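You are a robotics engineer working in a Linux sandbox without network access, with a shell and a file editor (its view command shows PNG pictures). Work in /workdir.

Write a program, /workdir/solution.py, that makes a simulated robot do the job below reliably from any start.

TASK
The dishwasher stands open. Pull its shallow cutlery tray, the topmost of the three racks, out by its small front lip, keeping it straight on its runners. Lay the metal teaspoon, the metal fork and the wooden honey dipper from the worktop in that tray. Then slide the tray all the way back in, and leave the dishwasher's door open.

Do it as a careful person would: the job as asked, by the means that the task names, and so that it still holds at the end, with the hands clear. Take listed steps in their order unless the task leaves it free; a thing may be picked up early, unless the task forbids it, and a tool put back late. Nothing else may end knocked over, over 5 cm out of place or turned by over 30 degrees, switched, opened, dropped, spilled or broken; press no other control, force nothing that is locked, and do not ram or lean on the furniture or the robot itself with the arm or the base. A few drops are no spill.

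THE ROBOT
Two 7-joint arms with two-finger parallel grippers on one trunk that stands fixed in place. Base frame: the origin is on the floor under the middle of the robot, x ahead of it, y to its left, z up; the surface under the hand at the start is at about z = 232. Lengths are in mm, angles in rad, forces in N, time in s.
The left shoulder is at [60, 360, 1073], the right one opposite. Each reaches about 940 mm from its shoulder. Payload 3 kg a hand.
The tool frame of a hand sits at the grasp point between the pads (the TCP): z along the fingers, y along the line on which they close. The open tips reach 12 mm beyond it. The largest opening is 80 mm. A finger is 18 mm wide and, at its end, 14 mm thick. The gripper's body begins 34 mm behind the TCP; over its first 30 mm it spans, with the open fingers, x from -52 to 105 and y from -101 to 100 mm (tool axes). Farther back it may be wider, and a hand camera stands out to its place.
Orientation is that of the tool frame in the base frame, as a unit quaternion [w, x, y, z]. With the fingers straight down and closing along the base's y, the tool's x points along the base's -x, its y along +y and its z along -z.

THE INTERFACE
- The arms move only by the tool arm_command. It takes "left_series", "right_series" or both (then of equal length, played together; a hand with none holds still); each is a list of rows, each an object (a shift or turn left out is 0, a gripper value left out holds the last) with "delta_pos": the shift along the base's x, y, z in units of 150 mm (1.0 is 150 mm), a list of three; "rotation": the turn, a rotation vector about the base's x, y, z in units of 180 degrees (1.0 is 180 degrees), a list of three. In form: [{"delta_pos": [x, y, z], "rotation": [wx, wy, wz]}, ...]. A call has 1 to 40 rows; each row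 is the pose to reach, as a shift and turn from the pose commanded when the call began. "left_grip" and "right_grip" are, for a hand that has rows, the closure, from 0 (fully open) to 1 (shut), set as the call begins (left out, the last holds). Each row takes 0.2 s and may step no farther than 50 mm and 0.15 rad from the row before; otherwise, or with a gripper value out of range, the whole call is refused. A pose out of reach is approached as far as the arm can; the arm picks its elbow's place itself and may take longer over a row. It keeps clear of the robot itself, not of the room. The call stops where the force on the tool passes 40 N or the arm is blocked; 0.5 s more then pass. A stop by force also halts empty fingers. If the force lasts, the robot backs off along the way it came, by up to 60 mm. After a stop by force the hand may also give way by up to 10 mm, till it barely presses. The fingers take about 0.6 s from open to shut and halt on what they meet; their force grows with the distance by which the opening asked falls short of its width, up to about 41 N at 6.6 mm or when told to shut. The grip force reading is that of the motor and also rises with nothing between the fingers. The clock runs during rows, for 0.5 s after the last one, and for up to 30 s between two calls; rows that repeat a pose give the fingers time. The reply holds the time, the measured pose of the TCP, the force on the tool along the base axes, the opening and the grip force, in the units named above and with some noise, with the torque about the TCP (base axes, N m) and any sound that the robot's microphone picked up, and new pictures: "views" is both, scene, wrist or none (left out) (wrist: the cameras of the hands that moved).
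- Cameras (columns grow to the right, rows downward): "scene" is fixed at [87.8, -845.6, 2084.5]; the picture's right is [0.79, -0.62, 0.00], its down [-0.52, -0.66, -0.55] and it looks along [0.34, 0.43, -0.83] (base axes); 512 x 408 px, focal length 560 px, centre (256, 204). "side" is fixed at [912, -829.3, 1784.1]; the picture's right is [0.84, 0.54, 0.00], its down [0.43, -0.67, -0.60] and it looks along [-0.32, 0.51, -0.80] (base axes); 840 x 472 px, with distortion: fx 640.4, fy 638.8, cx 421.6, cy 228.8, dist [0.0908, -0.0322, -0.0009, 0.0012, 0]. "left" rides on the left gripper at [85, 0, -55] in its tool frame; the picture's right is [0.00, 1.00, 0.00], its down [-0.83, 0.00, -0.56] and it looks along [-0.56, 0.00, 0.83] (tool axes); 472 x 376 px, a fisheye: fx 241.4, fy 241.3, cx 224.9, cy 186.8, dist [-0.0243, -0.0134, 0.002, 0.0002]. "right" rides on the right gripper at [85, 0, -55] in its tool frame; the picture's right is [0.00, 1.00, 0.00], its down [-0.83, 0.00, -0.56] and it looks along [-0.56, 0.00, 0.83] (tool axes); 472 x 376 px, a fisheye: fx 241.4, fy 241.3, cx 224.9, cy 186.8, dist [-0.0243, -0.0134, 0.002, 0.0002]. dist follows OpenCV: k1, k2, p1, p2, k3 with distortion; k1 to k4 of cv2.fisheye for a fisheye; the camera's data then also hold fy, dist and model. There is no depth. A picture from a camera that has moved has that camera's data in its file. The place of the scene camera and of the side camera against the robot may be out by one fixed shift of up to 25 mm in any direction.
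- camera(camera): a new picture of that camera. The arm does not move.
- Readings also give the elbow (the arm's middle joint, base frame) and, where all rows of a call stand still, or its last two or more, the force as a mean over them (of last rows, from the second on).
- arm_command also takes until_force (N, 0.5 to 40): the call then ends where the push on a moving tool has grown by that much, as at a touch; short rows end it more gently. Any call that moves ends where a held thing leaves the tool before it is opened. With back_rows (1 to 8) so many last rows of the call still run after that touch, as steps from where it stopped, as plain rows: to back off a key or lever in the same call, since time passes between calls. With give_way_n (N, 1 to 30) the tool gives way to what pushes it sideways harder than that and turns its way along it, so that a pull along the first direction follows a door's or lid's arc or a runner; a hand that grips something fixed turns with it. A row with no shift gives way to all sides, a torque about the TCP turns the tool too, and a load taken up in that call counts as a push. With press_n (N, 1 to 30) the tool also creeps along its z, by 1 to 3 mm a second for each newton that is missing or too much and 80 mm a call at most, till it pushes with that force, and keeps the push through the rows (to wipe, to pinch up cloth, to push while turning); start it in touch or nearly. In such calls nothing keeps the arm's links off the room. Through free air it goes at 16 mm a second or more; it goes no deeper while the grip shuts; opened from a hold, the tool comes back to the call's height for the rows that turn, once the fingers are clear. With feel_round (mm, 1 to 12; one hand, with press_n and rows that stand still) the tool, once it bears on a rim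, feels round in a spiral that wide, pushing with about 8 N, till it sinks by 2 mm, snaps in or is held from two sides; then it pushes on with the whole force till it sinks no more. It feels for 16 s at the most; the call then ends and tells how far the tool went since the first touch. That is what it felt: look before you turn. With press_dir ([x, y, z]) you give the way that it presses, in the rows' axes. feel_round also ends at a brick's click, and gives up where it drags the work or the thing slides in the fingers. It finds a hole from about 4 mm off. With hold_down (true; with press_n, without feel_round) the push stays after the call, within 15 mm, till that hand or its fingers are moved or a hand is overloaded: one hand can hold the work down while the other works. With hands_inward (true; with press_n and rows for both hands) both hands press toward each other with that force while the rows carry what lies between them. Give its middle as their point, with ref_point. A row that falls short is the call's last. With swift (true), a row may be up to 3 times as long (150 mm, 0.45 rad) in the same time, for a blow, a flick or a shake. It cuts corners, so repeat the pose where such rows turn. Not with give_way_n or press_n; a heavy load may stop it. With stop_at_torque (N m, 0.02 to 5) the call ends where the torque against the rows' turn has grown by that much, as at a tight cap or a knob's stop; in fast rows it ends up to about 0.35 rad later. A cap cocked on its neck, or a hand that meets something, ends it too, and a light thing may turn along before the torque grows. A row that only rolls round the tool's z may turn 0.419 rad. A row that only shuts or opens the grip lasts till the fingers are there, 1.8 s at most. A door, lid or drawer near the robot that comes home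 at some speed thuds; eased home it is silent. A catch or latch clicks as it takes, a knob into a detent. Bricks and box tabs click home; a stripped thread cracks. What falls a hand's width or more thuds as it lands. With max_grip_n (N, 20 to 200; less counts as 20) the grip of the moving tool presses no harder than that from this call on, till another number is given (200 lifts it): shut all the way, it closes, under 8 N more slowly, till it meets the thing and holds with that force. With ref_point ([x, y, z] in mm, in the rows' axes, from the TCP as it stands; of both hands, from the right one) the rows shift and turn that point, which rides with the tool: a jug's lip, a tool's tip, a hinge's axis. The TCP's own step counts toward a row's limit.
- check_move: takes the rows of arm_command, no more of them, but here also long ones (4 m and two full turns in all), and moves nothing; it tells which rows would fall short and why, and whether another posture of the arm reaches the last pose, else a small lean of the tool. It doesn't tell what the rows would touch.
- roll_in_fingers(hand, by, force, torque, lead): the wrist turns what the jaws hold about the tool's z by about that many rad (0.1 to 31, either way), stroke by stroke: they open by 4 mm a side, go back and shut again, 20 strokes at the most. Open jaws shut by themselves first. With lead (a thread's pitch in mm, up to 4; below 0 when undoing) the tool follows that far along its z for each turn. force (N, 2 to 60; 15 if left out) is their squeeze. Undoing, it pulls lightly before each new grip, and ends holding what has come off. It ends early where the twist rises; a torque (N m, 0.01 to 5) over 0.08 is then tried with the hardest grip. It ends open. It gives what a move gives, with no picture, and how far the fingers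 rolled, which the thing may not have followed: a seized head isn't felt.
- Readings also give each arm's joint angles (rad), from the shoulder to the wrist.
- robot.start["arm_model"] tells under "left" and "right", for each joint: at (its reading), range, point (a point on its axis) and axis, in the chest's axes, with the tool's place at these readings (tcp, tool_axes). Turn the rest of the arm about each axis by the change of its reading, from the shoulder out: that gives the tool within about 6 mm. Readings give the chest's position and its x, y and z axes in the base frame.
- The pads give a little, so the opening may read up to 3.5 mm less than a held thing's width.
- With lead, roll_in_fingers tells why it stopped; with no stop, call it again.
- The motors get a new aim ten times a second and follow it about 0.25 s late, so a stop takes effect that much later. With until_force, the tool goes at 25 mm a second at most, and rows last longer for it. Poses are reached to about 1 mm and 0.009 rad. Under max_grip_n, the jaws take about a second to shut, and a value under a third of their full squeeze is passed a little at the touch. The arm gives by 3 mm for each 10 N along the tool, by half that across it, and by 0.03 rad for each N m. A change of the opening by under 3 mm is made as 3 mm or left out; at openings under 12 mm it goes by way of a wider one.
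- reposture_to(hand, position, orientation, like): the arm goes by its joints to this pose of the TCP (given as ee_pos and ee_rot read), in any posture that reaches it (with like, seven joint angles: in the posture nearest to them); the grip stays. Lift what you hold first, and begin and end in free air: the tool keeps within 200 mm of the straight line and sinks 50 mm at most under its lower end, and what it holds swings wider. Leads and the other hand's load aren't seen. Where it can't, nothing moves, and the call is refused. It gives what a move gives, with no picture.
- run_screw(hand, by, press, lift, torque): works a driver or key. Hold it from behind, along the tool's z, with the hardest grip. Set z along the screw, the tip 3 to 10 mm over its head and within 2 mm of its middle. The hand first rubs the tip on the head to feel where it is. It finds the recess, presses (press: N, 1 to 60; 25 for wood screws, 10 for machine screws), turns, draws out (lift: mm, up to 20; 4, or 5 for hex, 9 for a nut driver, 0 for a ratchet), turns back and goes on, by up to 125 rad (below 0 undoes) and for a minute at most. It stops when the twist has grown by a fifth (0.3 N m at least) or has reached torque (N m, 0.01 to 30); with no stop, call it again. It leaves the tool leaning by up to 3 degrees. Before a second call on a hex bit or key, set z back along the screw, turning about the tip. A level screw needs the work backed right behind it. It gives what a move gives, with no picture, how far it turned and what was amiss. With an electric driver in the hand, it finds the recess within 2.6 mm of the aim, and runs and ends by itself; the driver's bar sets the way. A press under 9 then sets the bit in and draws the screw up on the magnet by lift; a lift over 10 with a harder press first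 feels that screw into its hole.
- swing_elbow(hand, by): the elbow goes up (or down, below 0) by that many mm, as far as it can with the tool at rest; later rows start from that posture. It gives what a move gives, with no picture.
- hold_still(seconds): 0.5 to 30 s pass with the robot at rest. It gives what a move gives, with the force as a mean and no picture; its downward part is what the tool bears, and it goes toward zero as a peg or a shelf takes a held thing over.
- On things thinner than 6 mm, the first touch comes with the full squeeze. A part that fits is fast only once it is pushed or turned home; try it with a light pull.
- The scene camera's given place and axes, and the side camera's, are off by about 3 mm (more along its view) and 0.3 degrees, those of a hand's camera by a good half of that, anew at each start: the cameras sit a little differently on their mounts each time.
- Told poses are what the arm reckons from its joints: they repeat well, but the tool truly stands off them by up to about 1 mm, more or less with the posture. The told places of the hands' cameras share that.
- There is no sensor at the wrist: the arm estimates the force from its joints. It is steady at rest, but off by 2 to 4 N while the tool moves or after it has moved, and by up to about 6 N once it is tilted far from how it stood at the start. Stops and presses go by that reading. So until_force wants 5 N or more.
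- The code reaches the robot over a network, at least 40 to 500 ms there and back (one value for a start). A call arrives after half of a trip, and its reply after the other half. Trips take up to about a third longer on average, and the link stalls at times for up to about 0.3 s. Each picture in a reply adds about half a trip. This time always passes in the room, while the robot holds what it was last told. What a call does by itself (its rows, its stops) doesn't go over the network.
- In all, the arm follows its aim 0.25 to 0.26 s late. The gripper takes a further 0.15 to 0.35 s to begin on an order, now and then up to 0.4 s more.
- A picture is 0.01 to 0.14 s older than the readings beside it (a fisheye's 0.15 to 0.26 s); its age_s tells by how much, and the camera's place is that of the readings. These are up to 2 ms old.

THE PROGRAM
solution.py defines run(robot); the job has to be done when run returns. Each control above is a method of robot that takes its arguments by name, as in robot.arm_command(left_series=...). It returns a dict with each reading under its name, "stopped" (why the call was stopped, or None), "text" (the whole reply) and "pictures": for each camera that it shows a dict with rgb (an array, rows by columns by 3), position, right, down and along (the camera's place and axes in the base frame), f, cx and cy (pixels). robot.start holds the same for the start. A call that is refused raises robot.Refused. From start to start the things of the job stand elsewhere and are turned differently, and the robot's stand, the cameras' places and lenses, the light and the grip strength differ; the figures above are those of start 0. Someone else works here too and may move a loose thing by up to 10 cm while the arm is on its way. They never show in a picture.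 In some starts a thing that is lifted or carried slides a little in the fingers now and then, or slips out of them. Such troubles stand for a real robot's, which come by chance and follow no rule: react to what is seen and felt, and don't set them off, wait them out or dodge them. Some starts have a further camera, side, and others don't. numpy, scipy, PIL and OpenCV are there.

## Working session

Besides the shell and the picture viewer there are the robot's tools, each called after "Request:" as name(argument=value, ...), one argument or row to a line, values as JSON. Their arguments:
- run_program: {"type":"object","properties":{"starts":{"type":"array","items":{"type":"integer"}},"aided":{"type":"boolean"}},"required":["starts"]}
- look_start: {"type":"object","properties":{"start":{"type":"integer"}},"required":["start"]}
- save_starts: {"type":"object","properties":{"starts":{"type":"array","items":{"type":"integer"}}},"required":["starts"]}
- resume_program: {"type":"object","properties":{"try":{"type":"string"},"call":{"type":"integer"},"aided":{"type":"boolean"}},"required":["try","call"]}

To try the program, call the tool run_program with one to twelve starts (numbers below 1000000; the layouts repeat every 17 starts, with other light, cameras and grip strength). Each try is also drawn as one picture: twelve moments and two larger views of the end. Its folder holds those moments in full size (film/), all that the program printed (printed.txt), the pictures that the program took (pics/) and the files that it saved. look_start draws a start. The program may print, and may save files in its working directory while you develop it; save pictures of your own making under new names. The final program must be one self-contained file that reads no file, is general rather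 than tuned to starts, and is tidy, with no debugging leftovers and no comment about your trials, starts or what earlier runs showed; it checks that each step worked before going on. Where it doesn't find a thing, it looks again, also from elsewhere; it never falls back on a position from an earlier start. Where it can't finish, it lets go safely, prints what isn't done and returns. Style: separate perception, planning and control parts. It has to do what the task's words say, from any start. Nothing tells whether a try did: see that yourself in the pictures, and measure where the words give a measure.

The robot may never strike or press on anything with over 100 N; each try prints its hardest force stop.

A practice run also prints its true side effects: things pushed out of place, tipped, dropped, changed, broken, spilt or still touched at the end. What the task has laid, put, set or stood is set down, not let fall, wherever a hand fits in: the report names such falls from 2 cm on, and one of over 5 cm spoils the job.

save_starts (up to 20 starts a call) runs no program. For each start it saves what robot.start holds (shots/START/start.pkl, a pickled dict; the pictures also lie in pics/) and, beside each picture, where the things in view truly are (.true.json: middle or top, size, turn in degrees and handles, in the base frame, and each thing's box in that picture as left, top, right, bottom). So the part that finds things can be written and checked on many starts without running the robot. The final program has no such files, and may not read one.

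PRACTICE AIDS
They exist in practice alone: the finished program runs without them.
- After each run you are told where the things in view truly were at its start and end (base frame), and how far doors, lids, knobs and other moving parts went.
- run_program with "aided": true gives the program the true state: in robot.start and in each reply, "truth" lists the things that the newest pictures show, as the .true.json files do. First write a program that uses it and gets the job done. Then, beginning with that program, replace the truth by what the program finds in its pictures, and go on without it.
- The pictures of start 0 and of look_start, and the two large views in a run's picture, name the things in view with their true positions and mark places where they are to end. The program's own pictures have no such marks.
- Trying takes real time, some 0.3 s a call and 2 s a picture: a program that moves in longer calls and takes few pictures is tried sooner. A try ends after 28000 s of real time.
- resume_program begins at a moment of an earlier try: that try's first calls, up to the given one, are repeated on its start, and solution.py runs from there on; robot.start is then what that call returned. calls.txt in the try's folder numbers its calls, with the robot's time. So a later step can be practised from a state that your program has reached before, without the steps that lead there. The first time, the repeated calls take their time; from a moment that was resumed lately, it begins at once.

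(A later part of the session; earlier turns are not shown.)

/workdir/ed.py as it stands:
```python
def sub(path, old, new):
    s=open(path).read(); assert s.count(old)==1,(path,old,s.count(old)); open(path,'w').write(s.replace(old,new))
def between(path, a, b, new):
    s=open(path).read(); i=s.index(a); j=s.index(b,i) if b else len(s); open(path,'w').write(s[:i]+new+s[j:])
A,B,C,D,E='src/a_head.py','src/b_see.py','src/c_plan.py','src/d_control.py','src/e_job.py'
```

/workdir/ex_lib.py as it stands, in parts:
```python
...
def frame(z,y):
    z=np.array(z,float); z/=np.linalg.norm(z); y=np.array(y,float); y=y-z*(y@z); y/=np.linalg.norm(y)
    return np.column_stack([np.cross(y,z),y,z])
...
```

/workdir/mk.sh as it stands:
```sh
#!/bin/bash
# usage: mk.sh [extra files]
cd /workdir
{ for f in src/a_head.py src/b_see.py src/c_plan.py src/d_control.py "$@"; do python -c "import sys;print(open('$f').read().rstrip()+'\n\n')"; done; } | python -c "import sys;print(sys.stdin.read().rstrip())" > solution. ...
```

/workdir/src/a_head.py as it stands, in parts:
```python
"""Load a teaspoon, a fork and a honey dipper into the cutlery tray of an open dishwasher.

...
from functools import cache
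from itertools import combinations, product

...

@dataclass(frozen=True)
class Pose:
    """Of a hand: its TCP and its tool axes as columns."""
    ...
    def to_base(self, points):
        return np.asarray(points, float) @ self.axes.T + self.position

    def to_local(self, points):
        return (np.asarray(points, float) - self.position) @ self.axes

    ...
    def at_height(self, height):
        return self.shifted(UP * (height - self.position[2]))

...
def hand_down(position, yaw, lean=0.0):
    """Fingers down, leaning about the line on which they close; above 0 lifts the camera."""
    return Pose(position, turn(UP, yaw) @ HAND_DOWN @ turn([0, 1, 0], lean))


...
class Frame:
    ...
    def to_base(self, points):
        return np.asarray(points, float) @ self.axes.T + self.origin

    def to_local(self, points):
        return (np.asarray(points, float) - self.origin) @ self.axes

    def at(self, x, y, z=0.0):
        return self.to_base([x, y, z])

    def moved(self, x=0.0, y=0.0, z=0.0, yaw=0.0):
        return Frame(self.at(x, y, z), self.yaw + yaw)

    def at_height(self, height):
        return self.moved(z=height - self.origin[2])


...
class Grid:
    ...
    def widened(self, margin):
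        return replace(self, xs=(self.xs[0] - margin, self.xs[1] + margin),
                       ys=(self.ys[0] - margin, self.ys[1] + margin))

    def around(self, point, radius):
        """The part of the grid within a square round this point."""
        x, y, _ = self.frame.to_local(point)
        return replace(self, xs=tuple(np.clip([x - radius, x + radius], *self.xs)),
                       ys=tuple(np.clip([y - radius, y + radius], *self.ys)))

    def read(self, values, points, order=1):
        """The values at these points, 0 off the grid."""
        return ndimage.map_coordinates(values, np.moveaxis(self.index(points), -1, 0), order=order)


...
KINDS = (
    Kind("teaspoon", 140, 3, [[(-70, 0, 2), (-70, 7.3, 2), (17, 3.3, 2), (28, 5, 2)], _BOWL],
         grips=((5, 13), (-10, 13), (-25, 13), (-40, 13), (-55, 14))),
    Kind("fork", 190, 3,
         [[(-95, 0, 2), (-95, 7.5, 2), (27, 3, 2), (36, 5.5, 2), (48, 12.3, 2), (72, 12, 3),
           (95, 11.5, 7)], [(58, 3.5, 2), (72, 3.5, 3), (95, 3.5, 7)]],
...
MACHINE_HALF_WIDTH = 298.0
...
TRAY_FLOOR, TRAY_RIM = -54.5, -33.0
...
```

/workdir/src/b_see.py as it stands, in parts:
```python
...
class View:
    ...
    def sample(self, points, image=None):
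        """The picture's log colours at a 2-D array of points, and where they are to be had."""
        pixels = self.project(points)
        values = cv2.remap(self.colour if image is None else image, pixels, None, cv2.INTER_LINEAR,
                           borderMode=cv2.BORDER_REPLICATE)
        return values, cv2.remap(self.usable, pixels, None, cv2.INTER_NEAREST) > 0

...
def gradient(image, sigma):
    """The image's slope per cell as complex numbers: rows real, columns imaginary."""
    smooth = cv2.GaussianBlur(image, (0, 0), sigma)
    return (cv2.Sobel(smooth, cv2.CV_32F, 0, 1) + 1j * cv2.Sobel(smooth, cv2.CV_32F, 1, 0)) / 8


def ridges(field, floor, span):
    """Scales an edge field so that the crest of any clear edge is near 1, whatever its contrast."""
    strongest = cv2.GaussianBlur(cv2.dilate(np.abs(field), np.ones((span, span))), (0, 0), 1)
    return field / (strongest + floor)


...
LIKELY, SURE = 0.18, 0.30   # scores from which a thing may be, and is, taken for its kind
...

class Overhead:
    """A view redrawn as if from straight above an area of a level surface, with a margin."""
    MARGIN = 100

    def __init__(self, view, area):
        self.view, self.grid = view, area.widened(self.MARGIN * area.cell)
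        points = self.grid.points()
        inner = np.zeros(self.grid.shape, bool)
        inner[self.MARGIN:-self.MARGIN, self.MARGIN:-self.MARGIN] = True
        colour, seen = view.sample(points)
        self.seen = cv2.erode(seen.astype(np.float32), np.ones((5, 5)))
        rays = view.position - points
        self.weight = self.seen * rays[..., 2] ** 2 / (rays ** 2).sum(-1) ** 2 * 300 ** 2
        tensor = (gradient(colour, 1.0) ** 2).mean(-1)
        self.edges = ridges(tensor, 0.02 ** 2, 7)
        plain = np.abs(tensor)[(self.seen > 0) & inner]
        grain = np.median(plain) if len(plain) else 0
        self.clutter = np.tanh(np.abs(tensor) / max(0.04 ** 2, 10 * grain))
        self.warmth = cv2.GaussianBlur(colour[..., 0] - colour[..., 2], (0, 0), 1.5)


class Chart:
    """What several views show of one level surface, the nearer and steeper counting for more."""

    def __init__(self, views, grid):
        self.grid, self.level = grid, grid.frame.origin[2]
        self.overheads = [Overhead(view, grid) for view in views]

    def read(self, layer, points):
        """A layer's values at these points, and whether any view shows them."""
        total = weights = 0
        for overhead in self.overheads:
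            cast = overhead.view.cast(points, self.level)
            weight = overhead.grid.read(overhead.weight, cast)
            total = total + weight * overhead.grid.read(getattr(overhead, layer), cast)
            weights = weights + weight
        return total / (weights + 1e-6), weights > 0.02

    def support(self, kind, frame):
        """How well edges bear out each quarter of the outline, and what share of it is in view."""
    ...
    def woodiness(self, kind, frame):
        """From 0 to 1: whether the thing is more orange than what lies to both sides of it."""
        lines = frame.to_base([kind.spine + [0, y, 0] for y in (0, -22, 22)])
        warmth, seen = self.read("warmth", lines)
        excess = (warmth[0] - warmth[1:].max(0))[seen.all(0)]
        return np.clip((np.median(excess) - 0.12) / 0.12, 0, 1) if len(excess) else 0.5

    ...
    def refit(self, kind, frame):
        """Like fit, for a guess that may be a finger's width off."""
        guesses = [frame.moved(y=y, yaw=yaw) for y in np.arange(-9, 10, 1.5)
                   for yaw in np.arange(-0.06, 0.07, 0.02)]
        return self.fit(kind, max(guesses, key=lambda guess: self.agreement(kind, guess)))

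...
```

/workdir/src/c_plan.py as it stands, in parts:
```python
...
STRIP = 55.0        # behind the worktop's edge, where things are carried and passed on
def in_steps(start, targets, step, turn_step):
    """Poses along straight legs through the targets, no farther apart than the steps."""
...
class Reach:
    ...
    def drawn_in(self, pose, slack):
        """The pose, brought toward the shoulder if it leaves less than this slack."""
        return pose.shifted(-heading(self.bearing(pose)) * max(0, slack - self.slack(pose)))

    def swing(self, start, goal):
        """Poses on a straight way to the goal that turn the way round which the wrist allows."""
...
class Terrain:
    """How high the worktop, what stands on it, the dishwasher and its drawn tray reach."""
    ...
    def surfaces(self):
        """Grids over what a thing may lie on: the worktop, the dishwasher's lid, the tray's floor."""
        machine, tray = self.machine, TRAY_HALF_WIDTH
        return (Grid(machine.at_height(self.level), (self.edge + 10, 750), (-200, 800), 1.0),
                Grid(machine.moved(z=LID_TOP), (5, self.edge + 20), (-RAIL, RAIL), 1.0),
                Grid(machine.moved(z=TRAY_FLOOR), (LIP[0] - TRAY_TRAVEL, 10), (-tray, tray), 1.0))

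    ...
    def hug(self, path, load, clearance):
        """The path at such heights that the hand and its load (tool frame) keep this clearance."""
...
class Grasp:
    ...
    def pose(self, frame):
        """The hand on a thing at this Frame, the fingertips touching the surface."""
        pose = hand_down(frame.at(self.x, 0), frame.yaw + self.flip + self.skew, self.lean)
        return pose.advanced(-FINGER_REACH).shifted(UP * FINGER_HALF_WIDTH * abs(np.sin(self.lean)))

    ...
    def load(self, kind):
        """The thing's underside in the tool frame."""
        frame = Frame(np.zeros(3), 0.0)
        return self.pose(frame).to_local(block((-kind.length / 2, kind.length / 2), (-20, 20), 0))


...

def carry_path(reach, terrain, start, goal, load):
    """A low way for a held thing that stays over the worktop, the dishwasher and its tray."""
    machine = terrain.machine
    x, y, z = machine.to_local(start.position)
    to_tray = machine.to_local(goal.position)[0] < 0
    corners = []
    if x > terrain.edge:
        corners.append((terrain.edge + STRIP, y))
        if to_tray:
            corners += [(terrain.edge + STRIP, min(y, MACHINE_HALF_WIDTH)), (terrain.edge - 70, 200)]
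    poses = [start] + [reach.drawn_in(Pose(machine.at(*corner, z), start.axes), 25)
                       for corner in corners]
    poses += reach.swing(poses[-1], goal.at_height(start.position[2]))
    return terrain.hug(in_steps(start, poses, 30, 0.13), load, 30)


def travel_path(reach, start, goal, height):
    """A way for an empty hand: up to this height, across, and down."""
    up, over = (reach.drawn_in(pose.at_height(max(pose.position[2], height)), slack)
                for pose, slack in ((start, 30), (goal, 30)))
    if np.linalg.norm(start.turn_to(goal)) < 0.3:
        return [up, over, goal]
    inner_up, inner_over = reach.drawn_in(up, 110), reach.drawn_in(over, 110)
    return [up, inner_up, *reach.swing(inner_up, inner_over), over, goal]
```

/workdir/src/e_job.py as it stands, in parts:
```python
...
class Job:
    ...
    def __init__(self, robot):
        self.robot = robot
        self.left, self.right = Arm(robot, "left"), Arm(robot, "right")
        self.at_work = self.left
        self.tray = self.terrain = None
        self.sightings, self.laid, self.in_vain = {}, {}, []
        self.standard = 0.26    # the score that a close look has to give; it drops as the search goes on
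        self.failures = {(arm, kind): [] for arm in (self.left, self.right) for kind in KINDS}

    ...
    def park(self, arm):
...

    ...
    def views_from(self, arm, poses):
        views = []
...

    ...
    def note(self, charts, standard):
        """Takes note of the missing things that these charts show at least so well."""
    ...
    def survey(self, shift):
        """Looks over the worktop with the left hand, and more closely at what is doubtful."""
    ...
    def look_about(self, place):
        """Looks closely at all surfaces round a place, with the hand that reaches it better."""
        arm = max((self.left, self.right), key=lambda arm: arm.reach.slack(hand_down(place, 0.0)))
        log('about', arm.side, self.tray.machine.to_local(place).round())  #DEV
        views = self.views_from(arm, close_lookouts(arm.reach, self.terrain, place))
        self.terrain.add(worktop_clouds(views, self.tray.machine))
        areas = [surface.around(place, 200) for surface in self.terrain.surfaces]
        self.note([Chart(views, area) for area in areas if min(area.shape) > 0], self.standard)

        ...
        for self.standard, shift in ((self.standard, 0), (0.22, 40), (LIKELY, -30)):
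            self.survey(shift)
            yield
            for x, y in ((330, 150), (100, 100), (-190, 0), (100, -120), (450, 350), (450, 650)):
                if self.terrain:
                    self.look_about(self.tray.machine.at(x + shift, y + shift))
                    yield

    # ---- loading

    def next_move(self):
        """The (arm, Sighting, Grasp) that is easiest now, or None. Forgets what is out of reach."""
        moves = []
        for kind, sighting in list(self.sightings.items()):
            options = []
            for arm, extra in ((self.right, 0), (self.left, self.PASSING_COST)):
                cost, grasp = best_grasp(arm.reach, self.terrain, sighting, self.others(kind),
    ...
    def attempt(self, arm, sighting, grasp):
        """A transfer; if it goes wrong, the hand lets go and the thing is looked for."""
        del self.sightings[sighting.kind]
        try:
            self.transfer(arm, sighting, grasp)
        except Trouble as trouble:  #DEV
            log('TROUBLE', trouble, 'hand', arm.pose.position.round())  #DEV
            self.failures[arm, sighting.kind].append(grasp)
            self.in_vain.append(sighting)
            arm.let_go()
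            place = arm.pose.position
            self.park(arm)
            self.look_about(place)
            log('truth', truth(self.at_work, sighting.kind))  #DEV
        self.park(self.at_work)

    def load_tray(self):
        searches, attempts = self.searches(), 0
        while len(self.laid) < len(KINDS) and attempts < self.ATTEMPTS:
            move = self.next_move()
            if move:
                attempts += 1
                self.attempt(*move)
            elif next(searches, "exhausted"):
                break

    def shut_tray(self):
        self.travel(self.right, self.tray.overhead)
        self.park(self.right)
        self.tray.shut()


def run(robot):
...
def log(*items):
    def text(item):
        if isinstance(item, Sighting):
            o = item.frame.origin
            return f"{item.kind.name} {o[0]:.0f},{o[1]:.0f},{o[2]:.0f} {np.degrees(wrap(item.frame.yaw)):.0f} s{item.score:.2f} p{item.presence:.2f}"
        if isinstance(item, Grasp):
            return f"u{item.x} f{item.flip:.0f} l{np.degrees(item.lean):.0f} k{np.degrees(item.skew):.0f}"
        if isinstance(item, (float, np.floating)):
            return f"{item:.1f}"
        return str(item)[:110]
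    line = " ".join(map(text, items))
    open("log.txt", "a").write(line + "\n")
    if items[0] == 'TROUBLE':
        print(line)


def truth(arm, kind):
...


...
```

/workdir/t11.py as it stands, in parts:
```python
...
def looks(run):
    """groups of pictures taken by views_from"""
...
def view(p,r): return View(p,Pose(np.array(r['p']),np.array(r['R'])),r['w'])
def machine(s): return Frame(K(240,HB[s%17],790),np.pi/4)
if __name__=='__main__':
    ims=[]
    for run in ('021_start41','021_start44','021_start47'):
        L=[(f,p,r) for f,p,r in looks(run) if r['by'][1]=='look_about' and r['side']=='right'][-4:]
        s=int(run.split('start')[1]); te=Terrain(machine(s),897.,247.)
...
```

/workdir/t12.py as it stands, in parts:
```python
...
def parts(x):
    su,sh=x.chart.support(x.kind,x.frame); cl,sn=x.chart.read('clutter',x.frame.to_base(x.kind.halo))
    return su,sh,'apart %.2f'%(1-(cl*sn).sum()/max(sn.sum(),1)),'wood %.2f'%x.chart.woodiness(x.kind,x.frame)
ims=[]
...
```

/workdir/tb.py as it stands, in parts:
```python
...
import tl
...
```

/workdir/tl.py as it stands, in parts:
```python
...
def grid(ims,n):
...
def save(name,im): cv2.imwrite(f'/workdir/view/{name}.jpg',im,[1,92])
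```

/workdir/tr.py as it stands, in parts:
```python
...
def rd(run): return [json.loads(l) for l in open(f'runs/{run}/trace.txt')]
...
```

```bash
cd /workdir && python - <<'EOF'
from t11 import *
import re
ims=[]
for run in ('022_start48','022_start50'):
    s=int(run.split('start')[1]); M=machine(s)
    n=0
    for l in open(f'runs/{run}/log.txt'):
        if l.startswith(('TROUBLE','truth','seen','move')) or l.startswith('width') and run.endswith('50') and n>18:
            def loc(m): return str(M.to_local([float(m[1]),float(m[2]),float(m[3])]).round().astype(int).tolist())
            l=re.sub(r'\[?(-?\d+)(?:\.0)?, ?(-?\d+)(?:\.0)?, ?(-?\d+)(?:\.0)?\]?',loc,l.strip()); n+=1
            if n>3 and n<34: print(l.replace('honey dipper','dip').replace('teaspoon','sp').split(' hand [')[0][:70],end=' ; ')
    print('\n')
    L=[(f,p,r) for f,p,r in looks(run) if r['by'][1]=='look_about' and r['side']=='right']
    ims+=[gam(cv2.imread(L[i][0]),.7) for i in (1,5,9)]
save('a',tl.grid(ims,3))
EOF
```

```text
move 0.6 right dip u10 f3 l0 k0 ; TROUBLE drop dip [215. 233. 151.] ; TROUBLE the dip did not arrive ; seen dip [97, 207, 4] 37 s0.61 p0.54 ; truth [([97, 208, 22], 37.0, 20)] ; move 3.1 right dip u-5 f0 l0 k0 ; move 3.1 right sp u5 f3 l22 k0 ; TROUBLE drop sp [ 32. 133.  64.] ; TROUBLE the sp did not arrive ; truth [([-22, 124, 0], -123.0, 48)] ; move 3.3 right fork u0 f3 l22 k0 ; TROUBLE drop fork [-64.  84.  63.] ; TROUBLE the fork did not arrive ; truth [([-77, 85, -13], -123.0, 24)] ; seen sp [687, 59, 107] -135 s0.27 p0.20 ; seen sp [719, 203, 107] -177 s0.24 p0.28 ; seen fork [28, -40, 4] -44 s0.23 p0.15 ; move 4.0 right fork u15 f0 l0 k0 ; TROUBLE the fork is not under the hand ; truth [([-77, 85, -13], -123.0, 24)] ; seen fork [39, -113, 4] 136 s0.24 p0.25 ;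 move 3.7 right fork u15 f3 l0 k0 ; TROUBLE the fork is not under the hand ; truth [([-77, 85, -13], -123.0, 24)] ; seen fork [260, 109, 4] -44 s0.23 p0.19 ; move 35.9 right fork u-20 f3 l22 k0 ; TROUBLE the fork is not under the hand ; truth [([-77, 85, -13], -123.0, 24)] ; seen sp [518, 160, 107] -100 s0.19 p0.22 ; seen fork [752, 62, 107] -137 s0.20 p0.15 ; 

move 0.2 right sp u5 f3 l0 k0 ; TROUBLE drop sp [219. 231. 154.] ; TROUBLE the sp did not arrive ; truth [([121, 114, 6], 89.0, 177)] ; move 4.5 right fork u15 f3 l22 k0 ; TROUBLE drop fork [ 21. 115.  63.] ; TROUBLE the fork did not arrive ; truth [([-68, 162, -51], -59.0, 0)] ; move 4.9 left dip u10 f0 l0 k0 ; move 3.4 right dip u10 f3 l0 k0 ; TROUBLE drop dip [-63.  54.  15.] ; TROUBLE the dip did not arrive ; seen fork [32, -116, 4] -45 s0.29 p0.23 ; seen dip [-60, 92, -54] -54 s0.27 p0.45 ; truth [([-56, 91, -43], -56.0, 0)] ; move 1.4 right fork u0 f0 l0 k0 ; TROUBLE the fork is not under the hand ; truth [([-68, 162, -51], -59.0, 0)] ; move 26.5 right dip u10 f0 l30 k-50 ; width 0.0 ; TROUBLE the fingers missed the dip ; seen fork [32, -117, 4] -45 s0.32 p0.28 ; seen dip [-63, 94, -54] -61 s0.32 p0.42 ; truth [([-60, 93, -43], -62.0, 18)] ; move 3.3 right fork u-20 f0 l0 k0 ; TROUBLE the fork is not under the hand ; truth [([-68, 162, -51], -59.0, 0)] ; move 29.2 right dip u10 f0 l30 k-50 ; width 0.0 ; TROUBLE the fingers missed the dip ; 
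```

View /workdir/view/a.jpg

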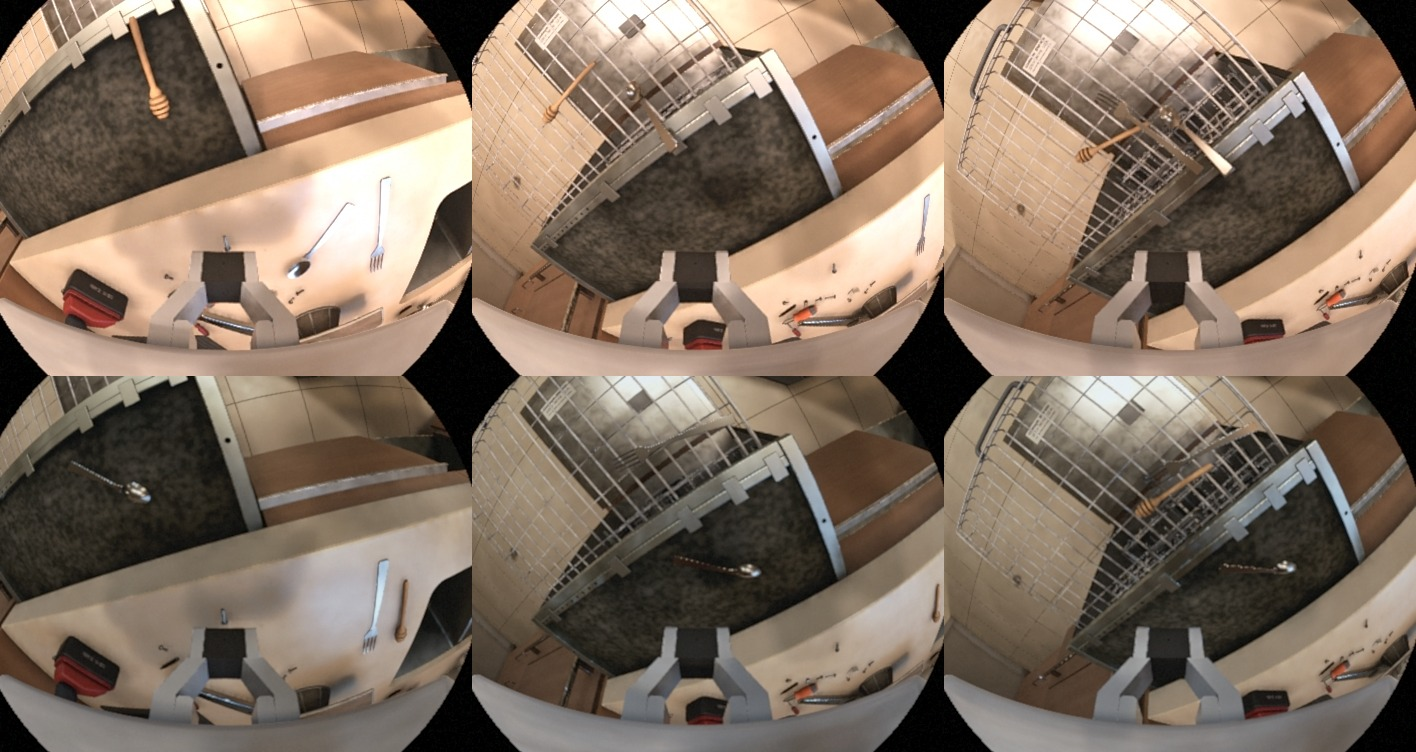

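```bash
cd /workdir && python - <<'EOF'
from ed import *
between(B,'class Overhead:','    def read(self, layer','''class Overhead:
    """A view redrawn as if from straight above an area of a level surface, with a margin.

    Given an earlier view from the same place, it holds only what has changed since.
    """
    MARGIN = 100

    def __init__(self, view, area, earlier=None):
        self.view, self.grid = view, area.widened(self.MARGIN)
        points = self.grid.points()
        colour, seen = view.sample(points)
        if earlier:
            colour = colour - earlier.sample(points)[0]
        seen = cv2.erode(seen.astype(np.float32), np.ones((5, 5)))
        rays = view.position - points
        self.weight = seen * rays[..., 2] ** 2 / (rays ** 2).sum(-1) ** 2 * 300 ** 2
        tensor = (gradient(colour, 1.0) ** 2).mean(-1)
        inner = (slice(self.MARGIN, -self.MARGIN),) * 2
        grain = np.median(np.append(np.abs(tensor[inner])[seen[inner] > 0], 0))
        self.edges = ridges(tensor, 0.02 ** 2, 7)
        self.clutter = np.tanh(np.abs(tensor) / max(0.04 ** 2, 10 * grain))
        self.warmth = cv2.GaussianBlur(colour[..., 0] - colour[..., 2], (0, 0), 1.5)


class Chart:
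    """What several views show of one level surface, the nearer and steeper counting for more."""

    def __init__(self, views, grid, earlier=()):
        self.grid, self.level = grid, grid.frame.origin[2]
        self.overheads = [Overhead(view, grid, before) for view, before in zip_longest(views, earlier)]

''')
sub(A,"combinations, product","combinations, product, zip_longest")
sub(C,'''@dataclass(frozen=True)
class Grasp:''','''def machine_lookouts(machine):
    """Poses looking down on the drawn tray and on the dishwasher's lid."""
    places = ((-230, -50, 110), (-160, 90, 110), (60, 190, 150), (90, 60, 150), (60, -100, 150))
    return [hand_down(machine.to_base(place), machine.yaw) for place in places]


@dataclass(frozen=True)
class Grasp:''')
between(C,'def carry_path(','def travel_path(','''def carry_path(reach, terrain, start, goal, load):
    """A low way for a held thing that stays over the worktop, the dishwasher and its tray.

    Bound for the tray, it does its turning over the lid and crosses the rim side on.
    """
    machine, strip = terrain.machine, terrain.edge + STRIP
    x, y, z = machine.to_local(start.position)
    to_tray = machine.to_local(goal.position)[0] < 0

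    def over(corner, pose):
        offset = (pose.axes @ load.mean(0)) * [1, 1, 0]
        return reach.drawn_in(Pose(machine.at(*corner, z) - offset, pose.axes), 25)

    poses = [start]
    if x > terrain.edge:
        corners = [(strip, y), (strip, min(y, MACHINE_HALF_WIDTH)), (terrain.edge - 90, 180)]
        poses += [over(corner, start) for corner in corners[:3 if to_tray else 1]]
    if to_tray and x > 0:
        poses += reach.swing(poses[-1], over((100, 120), goal))
    poses += reach.swing(poses[-1], goal.at_height(start.position[2]))
    return terrain.hug(in_steps(start, poses, 30, 0.13), load, 30)


''')
between(E,'''        areas = [surface.around(place, 200)''','    # ---- loading','''        area = self.terrain.surfaces[0].around(place, 200)
        if min(area.shape) > 0:
            self.note([Chart(views, area)], self.standard)

    def view_machine(self):
        return self.views_from(self.right, machine_lookouts(self.tray.machine))

    def search_machine(self):
        """Looks for what has come to lie on the dishwasher or in its tray since they were bare."""
        views = self.view_machine()
        log('about machine')  #DEV
        self.note([Chart(views, area, self.bare_views) for area in self.terrain.surfaces[1:]],
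                  self.standard)

    def searches(self):
        """Yields after each of a series of looks that go round all places, from new angles each time."""
        for self.standard, shift in ((self.standard, 0), (0.22, 40), (LIKELY, -30)):
            self.survey(shift)
            yield
            if self.terrain:
                self.search_machine()
                yield
                for x, y in ((330, 130), (450, 350), (450, 650)):
                    self.look_about(self.tray.machine.at(x + shift, y + shift))
                    yield

''')
sub(E,'''            self.look_about(place)
            log('truth', truth(self.at_work, sighting.kind))  #DEV
''','''            if self.tray.machine.to_local(place)[0] > self.terrain.edge - 30:
                self.look_about(place)
            if sighting.kind in self.missing:
                self.search_machine()
            log('truth', truth(self.at_work, sighting.kind))  #DEV
''')
sub(E,'''        searches, attempts = self.searches(), 0
''','''        self.park(self.right)
        self.bare_views = self.view_machine()
        searches, attempts = self.searches(), 0
''')
sub(E,"        self.tray = self.terrain = None\n","        self.tray = self.terrain = self.bare_views = None\n")
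sub(E,'''    if items[0] == 'TROUBLE':
        print(line)
''','')
EOF
cat > /tmp/x.py <<'EOF'
DROPS=[190,60,-60, 130,10,-150]; DROP_MOD=2
Job.ATTEMPTS=9
EOF
./mk.sh src/e_job.py /tmp/x.py && python -c "import solution"
cat > lg.py <<'EOF'
from t11 import *
import re
for d in sorted(glob.glob(f'runs/{sys.argv[1]}*')):
    s=int(d.split('start')[1]); M=machine(s); print('==',s); on=False
    for l in open(d+'/log.txt'):
        on|=l.startswith('TROUBLE')
        if on and l.startswith(('TROUBLE','truth','seen','move','out','repost ','about')+tuple(sys.argv[2:])) and 'did not arrive' not in l:
            def loc(m): return str(M.to_local([float(m[1]),float(m[2]),float(m[3])]).round().astype(int).tolist()).replace(' ','')
            l=re.sub(r'\[?(-?\d+)(?:\.0)?, ?(-?\d+)(?:\.0)?, ?(-?\d+)(?:\.0)?\]?',loc,l.strip())
            for a,b in (('honey dipper','dip'),('teaspoon','sp'),('right','R'),('left','L'),('TROUBLE','!'),('the ',''),('truth','T'),('about machine','AM')): l=l.replace(a,b)
            print(l.split(' hand [')[0][:70],end=' ; ')
    print()
EOF
```

```text
(no output)
```

Request:
run_program(
  starts=[48,50,51],
  aided=true,
)

```text
start 48: the program ran to its end; ended at 782 s after 381 calls; force stops 0; side effects: table fork was dropped, not set down; picture: runs/023_start48/film.png
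truly, at the start (base frame, mm): teaspoon middle [751.0, 94.0, 901.0], turned 2.0 degrees; table fork middle [700.0, 177.0, 901.0], turned 45.0 degrees; honey dipper middle [593.0, 181.0, 909.0], turned -129.0 degrees; panel clip middle [878.0, 97.0, 903.0], turned 5.0 degrees; stubby orange screwdriver middle [946.0, -10.0, 908.0], turned -37.0 degrees; driver bit middle [931.0, -42.0, 900.0], turned -17.0 degrees; dishwasher filter middle [955.0, 295.0, 956.0], turned -33.0 degrees; drill chuck middle [1049.0, -91.0, 1097.0], turned to 0.0 degrees (shut 0.0, open 360.0)
truly, at the end (base frame, mm): dishwasher cutlery rack middle [934.0, -194.0, 734.0], slid to 0.0 (shut 0.0, open 420.0); teaspoon middle [867.0, -230.0, 739.0], turned -45.0 degrees; table fork middle [922.0, -179.0, 739.0], turned 135.0 degrees; honey dipper middle [920.0, -175.0, 752.0], turned 136.0 degrees
truly, parts that move: drill chuck turns from 0 (shut) to 360 (open) degrees: 0 at the start, 0 to 0 on the way, 0 at the end; dishwasher cutlery rack slides from 0 (shut) to 420 (open) mm: 0 at the start, 0 to 420 on the way, 0 at the end; dishwasher upper rack slides from 0 (shut) to 420 (open) mm: 0 at the start, 0 to 0 on the way, 0 at the end; upper spray arm turns from 0 (shut) to 360 (open) degrees: 0 at the start, 0 to 0 on the way, 0 at the end; drill battery catch turns from 0 (shut) to 10 (open) degrees: -0 at the start, -0 to -0 on the way, -0 at the end; drill trigger slides from 0 (shut) to 8 (open) mm: -0 at the start, -0 to -0 on the way, -0 at the end; tap lever turns from 0 (shut) to 60 (open) degrees: -0 at the start, -0 to -0 on the way, -0 at the end; kitchen tap spout turns from -52 (shut) to 42 (open) degrees: -46 at the start, -46 to -46 on the way, -46 at the end
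Not done: laying the fork in the tray.

start 50: the program ran to its end; ended at 581 s after 254 calls; force stops 0; side effects: none; picture: runs/023_start50/film.png
truly, at the start (base frame, mm): teaspoon middle [703.0, 61.0, 901.0], turned -107.0 degrees; table fork middle [665.0, 212.0, 901.0], turned 45.0 degrees; honey dipper middle [642.0, 263.0, 909.0], turned 52.0 degrees; panel clip middle [843.0, 132.0, 903.0], turned 5.0 degrees
truly, at the end (base frame, mm): dishwasher cutlery rack middle [898.0, -159.0, 734.0], slid to 0.0 (shut 0.0, open 420.0); teaspoon middle [830.0, -195.0, 739.0], turned -45.0 degrees; table fork middle [901.0, -120.0, 739.0], turned -57.0 degrees; honey dipper middle [862.0, -165.0, 745.0], turned 108.0 degrees
truly, parts that move: drill direction switch slides from -5 (shut) to 5 (open) mm: 5 at the start, 5 to 5 on the way, 5 at the end; dishwasher upper rack slides from 0 (shut) to 420 (open) mm: 0 at the start, 0 to 0 on the way, 0 at the end; dishwasher cutlery rack slides from 0 (shut) to 420 (open) mm: 0 at the start, 0 to 420 on the way, 0 at the end; upper spray arm turns from 0 (shut) to 360 (open) degrees: 0 at the start, 0 to 0 on the way, 0 at the end; drill trigger slides from 0 (shut) to 8 (open) mm: -0 at the start, -0 to -0 on the way, -0 at the end; drill chuck turns from 0 (shut) to 360 (open) degrees: 0 at the start, 0 to 0 on the way, 0 at the end; drill battery catch turns from 0 (shut) to 10 (open) degrees: -0 at the start, -0 to -0 on the way, -0 at the end
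Not done: laying the honey dipper in the tray.

start 51: the program ran to its end; ended at 892 s after 410 calls; force stops 0; side effects: table fork tipped; picture: runs/023_start51/film.png
truly, at the start (base frame, mm): teaspoon middle [664.0, 274.0, 901.0], turned -125.0 degrees; table fork middle [690.0, 109.0, 901.0], turned -150.0 degrees; honey dipper middle [757.0, 57.0, 909.0], turned -134.0 degrees; panel clip middle [878.0, 97.0, 903.0], turned 5.0 degrees; stubby orange screwdriver middle [946.0, -10.0, 908.0], turned -37.0 degrees; driver bit middle [931.0, -42.0, 900.0], turned -17.0 degrees; dishwasher filter middle [955.0, 295.0, 956.0], turned -33.0 degrees; drill chuck middle [1049.0, -91.0, 1097.0], turned to 0.0 degrees (shut 0.0, open 360.0)
truly, at the end (base frame, mm): dishwasher cutlery rack middle [934.0, -194.0, 734.0], slid to 0.0 (shut 0.0, open 420.0); teaspoon middle [949.0, -73.0, 739.0], turned 135.0 degrees; table fork middle [863.0, -228.0, 738.0], turned -45.0 degrees; honey dipper middle [916.0, -177.0, 747.0], turned 133.0 degrees
truly, parts that move: drill chuck turns from 0 (shut) to 360 (open) degrees: 0 at the start, 0 to 0 on the way, 0 at the end; dishwasher cutlery rack slides from 0 (shut) to 420 (open) mm: 0 at the start, 0 to 420 on the way, 0 at the end; dishwasher upper rack slides from 0 (shut) to 420 (open) mm: 0 at the start, 0 to 0 on the way, 0 at the end; upper spray arm turns from 0 (shut) to 360 (open) degrees: 0 at the start, 0 to 0 on the way, 0 at the end; drill battery catch turns from 0 (shut) to 10 (open) degrees: -0 at the start, -0 to -0 on the way, -0 at the end; tap lever turns from 0 (shut) to 60 (open) degrees: -0 at the start, -0 to -0 on the way, -0 at the end; kitchen tap spout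 turns from -52 (shut) to 42 (open) degrees: -46 at the start, -46 to -46 on the way, -46 at the end; drill trigger slides from 0 (shut) to 8 (open) mm: -0 at the start, -0 to -0 on the way, -0 at the end
Not done: laying the teaspoon in the tray.
```

```bash
cd /workdir && python lg.py 023 | cut -c1-1900
```

```text
== 48
! drop dip [130. 162.  61.] ; AM ; seen dip [152,151,4] -163 s0.48 p0.51 ; T [([151,155,14], -160.0, 36)] ; move 3.2 R sp u5 f3 l22 k0 ; ! sp is not under hand ; about L [357. 332. 201.] ; seen sp [322,270,107] 3 s0.35 p0.54 ; T [([324,270,111], 3.0, 0)] ; move 2.6 R sp u-10 f0 l-8 k0 ; ! drop sp [212. 228. 152.] ; AM ; T [([267,251,111], -9.0, 0)] ; move 3.3 R fork u0 f3 l22 k0 ; ! drop fork [-134.   16.   26.] ; AM ; T [([-135,19,-51], 135.0, 0)] ; move 5.5 R dip u10 f3 l-8 k0 ; AM ; about R [330. 130.   0.] ; seen sp [266,251,107] -9 s0.38 p0.45 ; move 4.8 R sp u5 f0 l0 k0 ; repost R [ 0.46 -0.08 -0.8   2.3  -0.07  0.9   0.5 ] 1.4 ; about L [450. 350.   0.] ; about L [450. 650.   0.] ; seen fork [748,62,107] -136 s0.24 p0.20 ; about L [747.  61. 106.] ; AM ; about R [370. 170.   0.] ; about L [490. 390.   0.] ; about L [490. 690.   0.] ; seen fork [727,636,107] 133 s0.19 p0.18 ; about L [725. 635. 106.] ; seen fork [551,550,107] 43 s0.20 p0.18 ; move 6.5 L fork u0 f3 l15 k0 ; ! fingers missed fork ; about L [548. 549. 181.] ; seen fork [648,552,107] -136 s0.25 p0.32 ; T [([-135,19,-51], 135.0, 0)] ; move 11.9 L fork u-20 f3 l0 k0 ; ! fingers missed fork ; repost L [-0.57 -0.65  0.33  2.46  0.2   1.31 -0.35] 1.0 ; about L [666. 547. 177.] ; seen fork [475,551,107] 45 s0.27 p0.23 ; T [([-135,19,-51], 135.0, 0)] ; move 6.3 L fork u0 f3 l0 k0 ; ! fingers missed fork ; about L [485. 548. 178.] ; AM ; seen fork [28,-46,4] 137 s0.19 p0.18 ; T [([-135,19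,-51], 135.0, 0)] ; 
== 50
! sp is not under hand ; about L [296. 290. 245.] ; seen sp [364,302,109] -104 s0.54 p0.61 ; T [([364,304,111], -106.0, 0)] ; move 4.0 L sp u5 f0 l0 k0 ; move 2.7 R sp u-10 f3 l0 k0 ; ! drop sp [138. 170. 105.] ; AM ; seen sp [138,160,4] -46 s0.37 p0.42 ; T [([138,161,7], -46.0, 0)] ; move 4.5 R fork u15 f3 l22 k0 ; ! drop fork [362. 428. 160.] ; about L [361. 428. 220.] ; seen fork [377,427,109] 45 s0.50 p0.58 ; T [([377,428,111], 45.0, 0)] ; move 4.8 L dip u10 f3 l0 k0 ; move 2.4 R fork u0 f0 l-15 k0 ; about L [298. 399. 217.] ; seen fork [317,429,109] 42 s0.42 p0.50 ; T [([317,430,111], 42.0, 0)] ; move 2.8 R dip u-5 f0 l0 k0 ; ! drop dip [-135.   14.   15.] ; AM ; T [([-137,6,-43], 133.0, 18)] ; move 2.3 R fork u0 f0 l0 k0 ; move 11.1 R sp u5 f3 l15 k25 ; repost R [-0.81 -0.22  0.5   2.45  0.13  0.89  0.39] 1.3 ; 
== 51
! drop fork [197. 215. 151.] ; AM ; seen fork [189,186,4] 166 s0.32 p0.48 ; T [([189,184,6], 168.0, 178)] ; move 2.2 R dip u10 f3 l-8 k0 ; ! drop dip [ 74. 121.  61.] ; AM ; seen dip [71,111,4] 132 s0.58 p0.60 ; T [([72,109,15], 132.0, 18)] ; move 3.6 R dip u-5 f0 l0 k0 ; move 8.7 L sp u5 f3 l0 k0 ; move 1.4 R sp u5 f0 l0 k0 ; ! drop sp [-41.  80.  61.] ; AM ; T [([-41,75,-51], 135.0, 0)] ; move 13.4 R fork u84 f0 l22 k0 ; ! fingers missed fork ; AM ; seen fork [189,186,4] 166 s0.30 p0.46 ; T [([189,184,6], 168.0, 178)] ; move 14.5 R fork u65 f0 l38 k0 ; AM ; about R [330. 130.   0.] ; about L [450. 350.   0.] ; about L [450. 650.   0.] ; seen sp [423,-51,105] 151 s0.22 p0.33 ; about R [425. -55. 105.] ; AM ; about R [370. 170.   0.] ; about L [490. 390.   0.] ; about L [490. 690.   0.] ; seen sp [589,-96,105] -37 s0.24 p0.35 ; about R [591. -99. 105.] ; seen sp [505,85,105] -141 s0.19 p0.38 ; out of reach sp [505,85,105] -141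 s0.19 p0.38 ; AM ; seen sp [-41,76,-54] 135 s0.19 p0.27 ; move 32.5 R sp u-10 f3 l0 k0 ; ! fingers did not come down beside sp ; AM ; T [([-41,75,-51], 135.0, 0)] ; about R [300. 100.   0.] ; about L [420. 320.   0.] ; about L [420. 620.   0.] ; seen sp [553,549,105] -133 s0.21 p0.34 ; move 11.9 L sp u5 f0 l0 k-25 ; ! sp is not under hand ; repost L [-0.46 -0.63  0.24  2.47  0.15  1.3  -0.32] 1.0 ; about L [548. 545. 244.] ; AM ; T [([-41,75,-51], 135.0, 0)] ; 
```

```bash
cd /workdir && cat > t15.py <<'EOF'
from t11 import *
def groups(run):
    L=[(f,p,r) for f,p,r in looks(run) if r['by'][0]=='views_from' and r['by'][1]=='view_machine']
    return L
def sets(run):
    T=[r for r in rd(run) if r['by'][:2]==['views_from','view_machine']]
    fs=[f for f,p,r in groups(run)]
    V=[view(load(f),r) for f,r in zip(fs,T)]
    assert len(fs)==len(T),(len(fs),len(T))
    return [V[i:i+5] for i in range(0,len(V),5)]
def parts(x):
    su,sh=x.chart.support(x.kind,x.frame); cl,sn=x.chart.read('clutter',x.frame.to_base(x.kind.halo))
    return su,'apart %.2f'%(1-(cl*sn).sum()/max(sn.sum(),1)),'wood %.2f'%x.chart.woodiness(x.kind,x.frame)
CASES=(('023_start48',3,1,(-135,19,135)),('023_start50',2,2,(-137,6,133)),('023_start51',3,0,(-41,75,135)))
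if __name__=='__main__':
  ims=[]
  for run,n,ki,T in CASES:
    s=int(run.split('start')[1]); M=machine(s); te=Terrain(M,897.,247.); S=sets(run)
    g=te.surfaces[2]; ch=Chart(S[n],g,S[0]); fr=M.moved(T[0],T[1],TRAY_FLOOR,np.radians(T[2]-45))
    x=ch.refit(KINDS[ki],fr); print(run,'%.2f'%x.score,*parts(x))
    w=replace(g,xs=(-280,20),ys=(-150,190)); P=w.points()
    v=S[n][1]; col=np.exp(v.sample(P)[0])-16; d=v.sample(P)[0]-S[0][1].sample(P)[0]
    e,_=ch.read('edges',P)
    ims+=[np.hstack([gam(np.clip(col,0,255).astype('u1'))[:,:,::-1],np.clip(128+d*150,0,255).astype('u1')[:,:,::-1],cv2.cvtColor((np.clip(np.abs(e),0,1)*255).astype('u1'),cv2.COLOR_GRAY2BGR)])]
  save('a',np.vstack(ims))
EOF
python t15.py
```

```text
023_start48 0.15 [0.26 0.3  0.2  0.16] apart 0.62 wood 0.00
023_start50 0.19 [0.01 0.1  0.07 0.12] apart 0.59 wood 1.00
023_start51 0.19 [0.27 0.12 0.22 0.3 ] apart 0.75 wood 0.00
```

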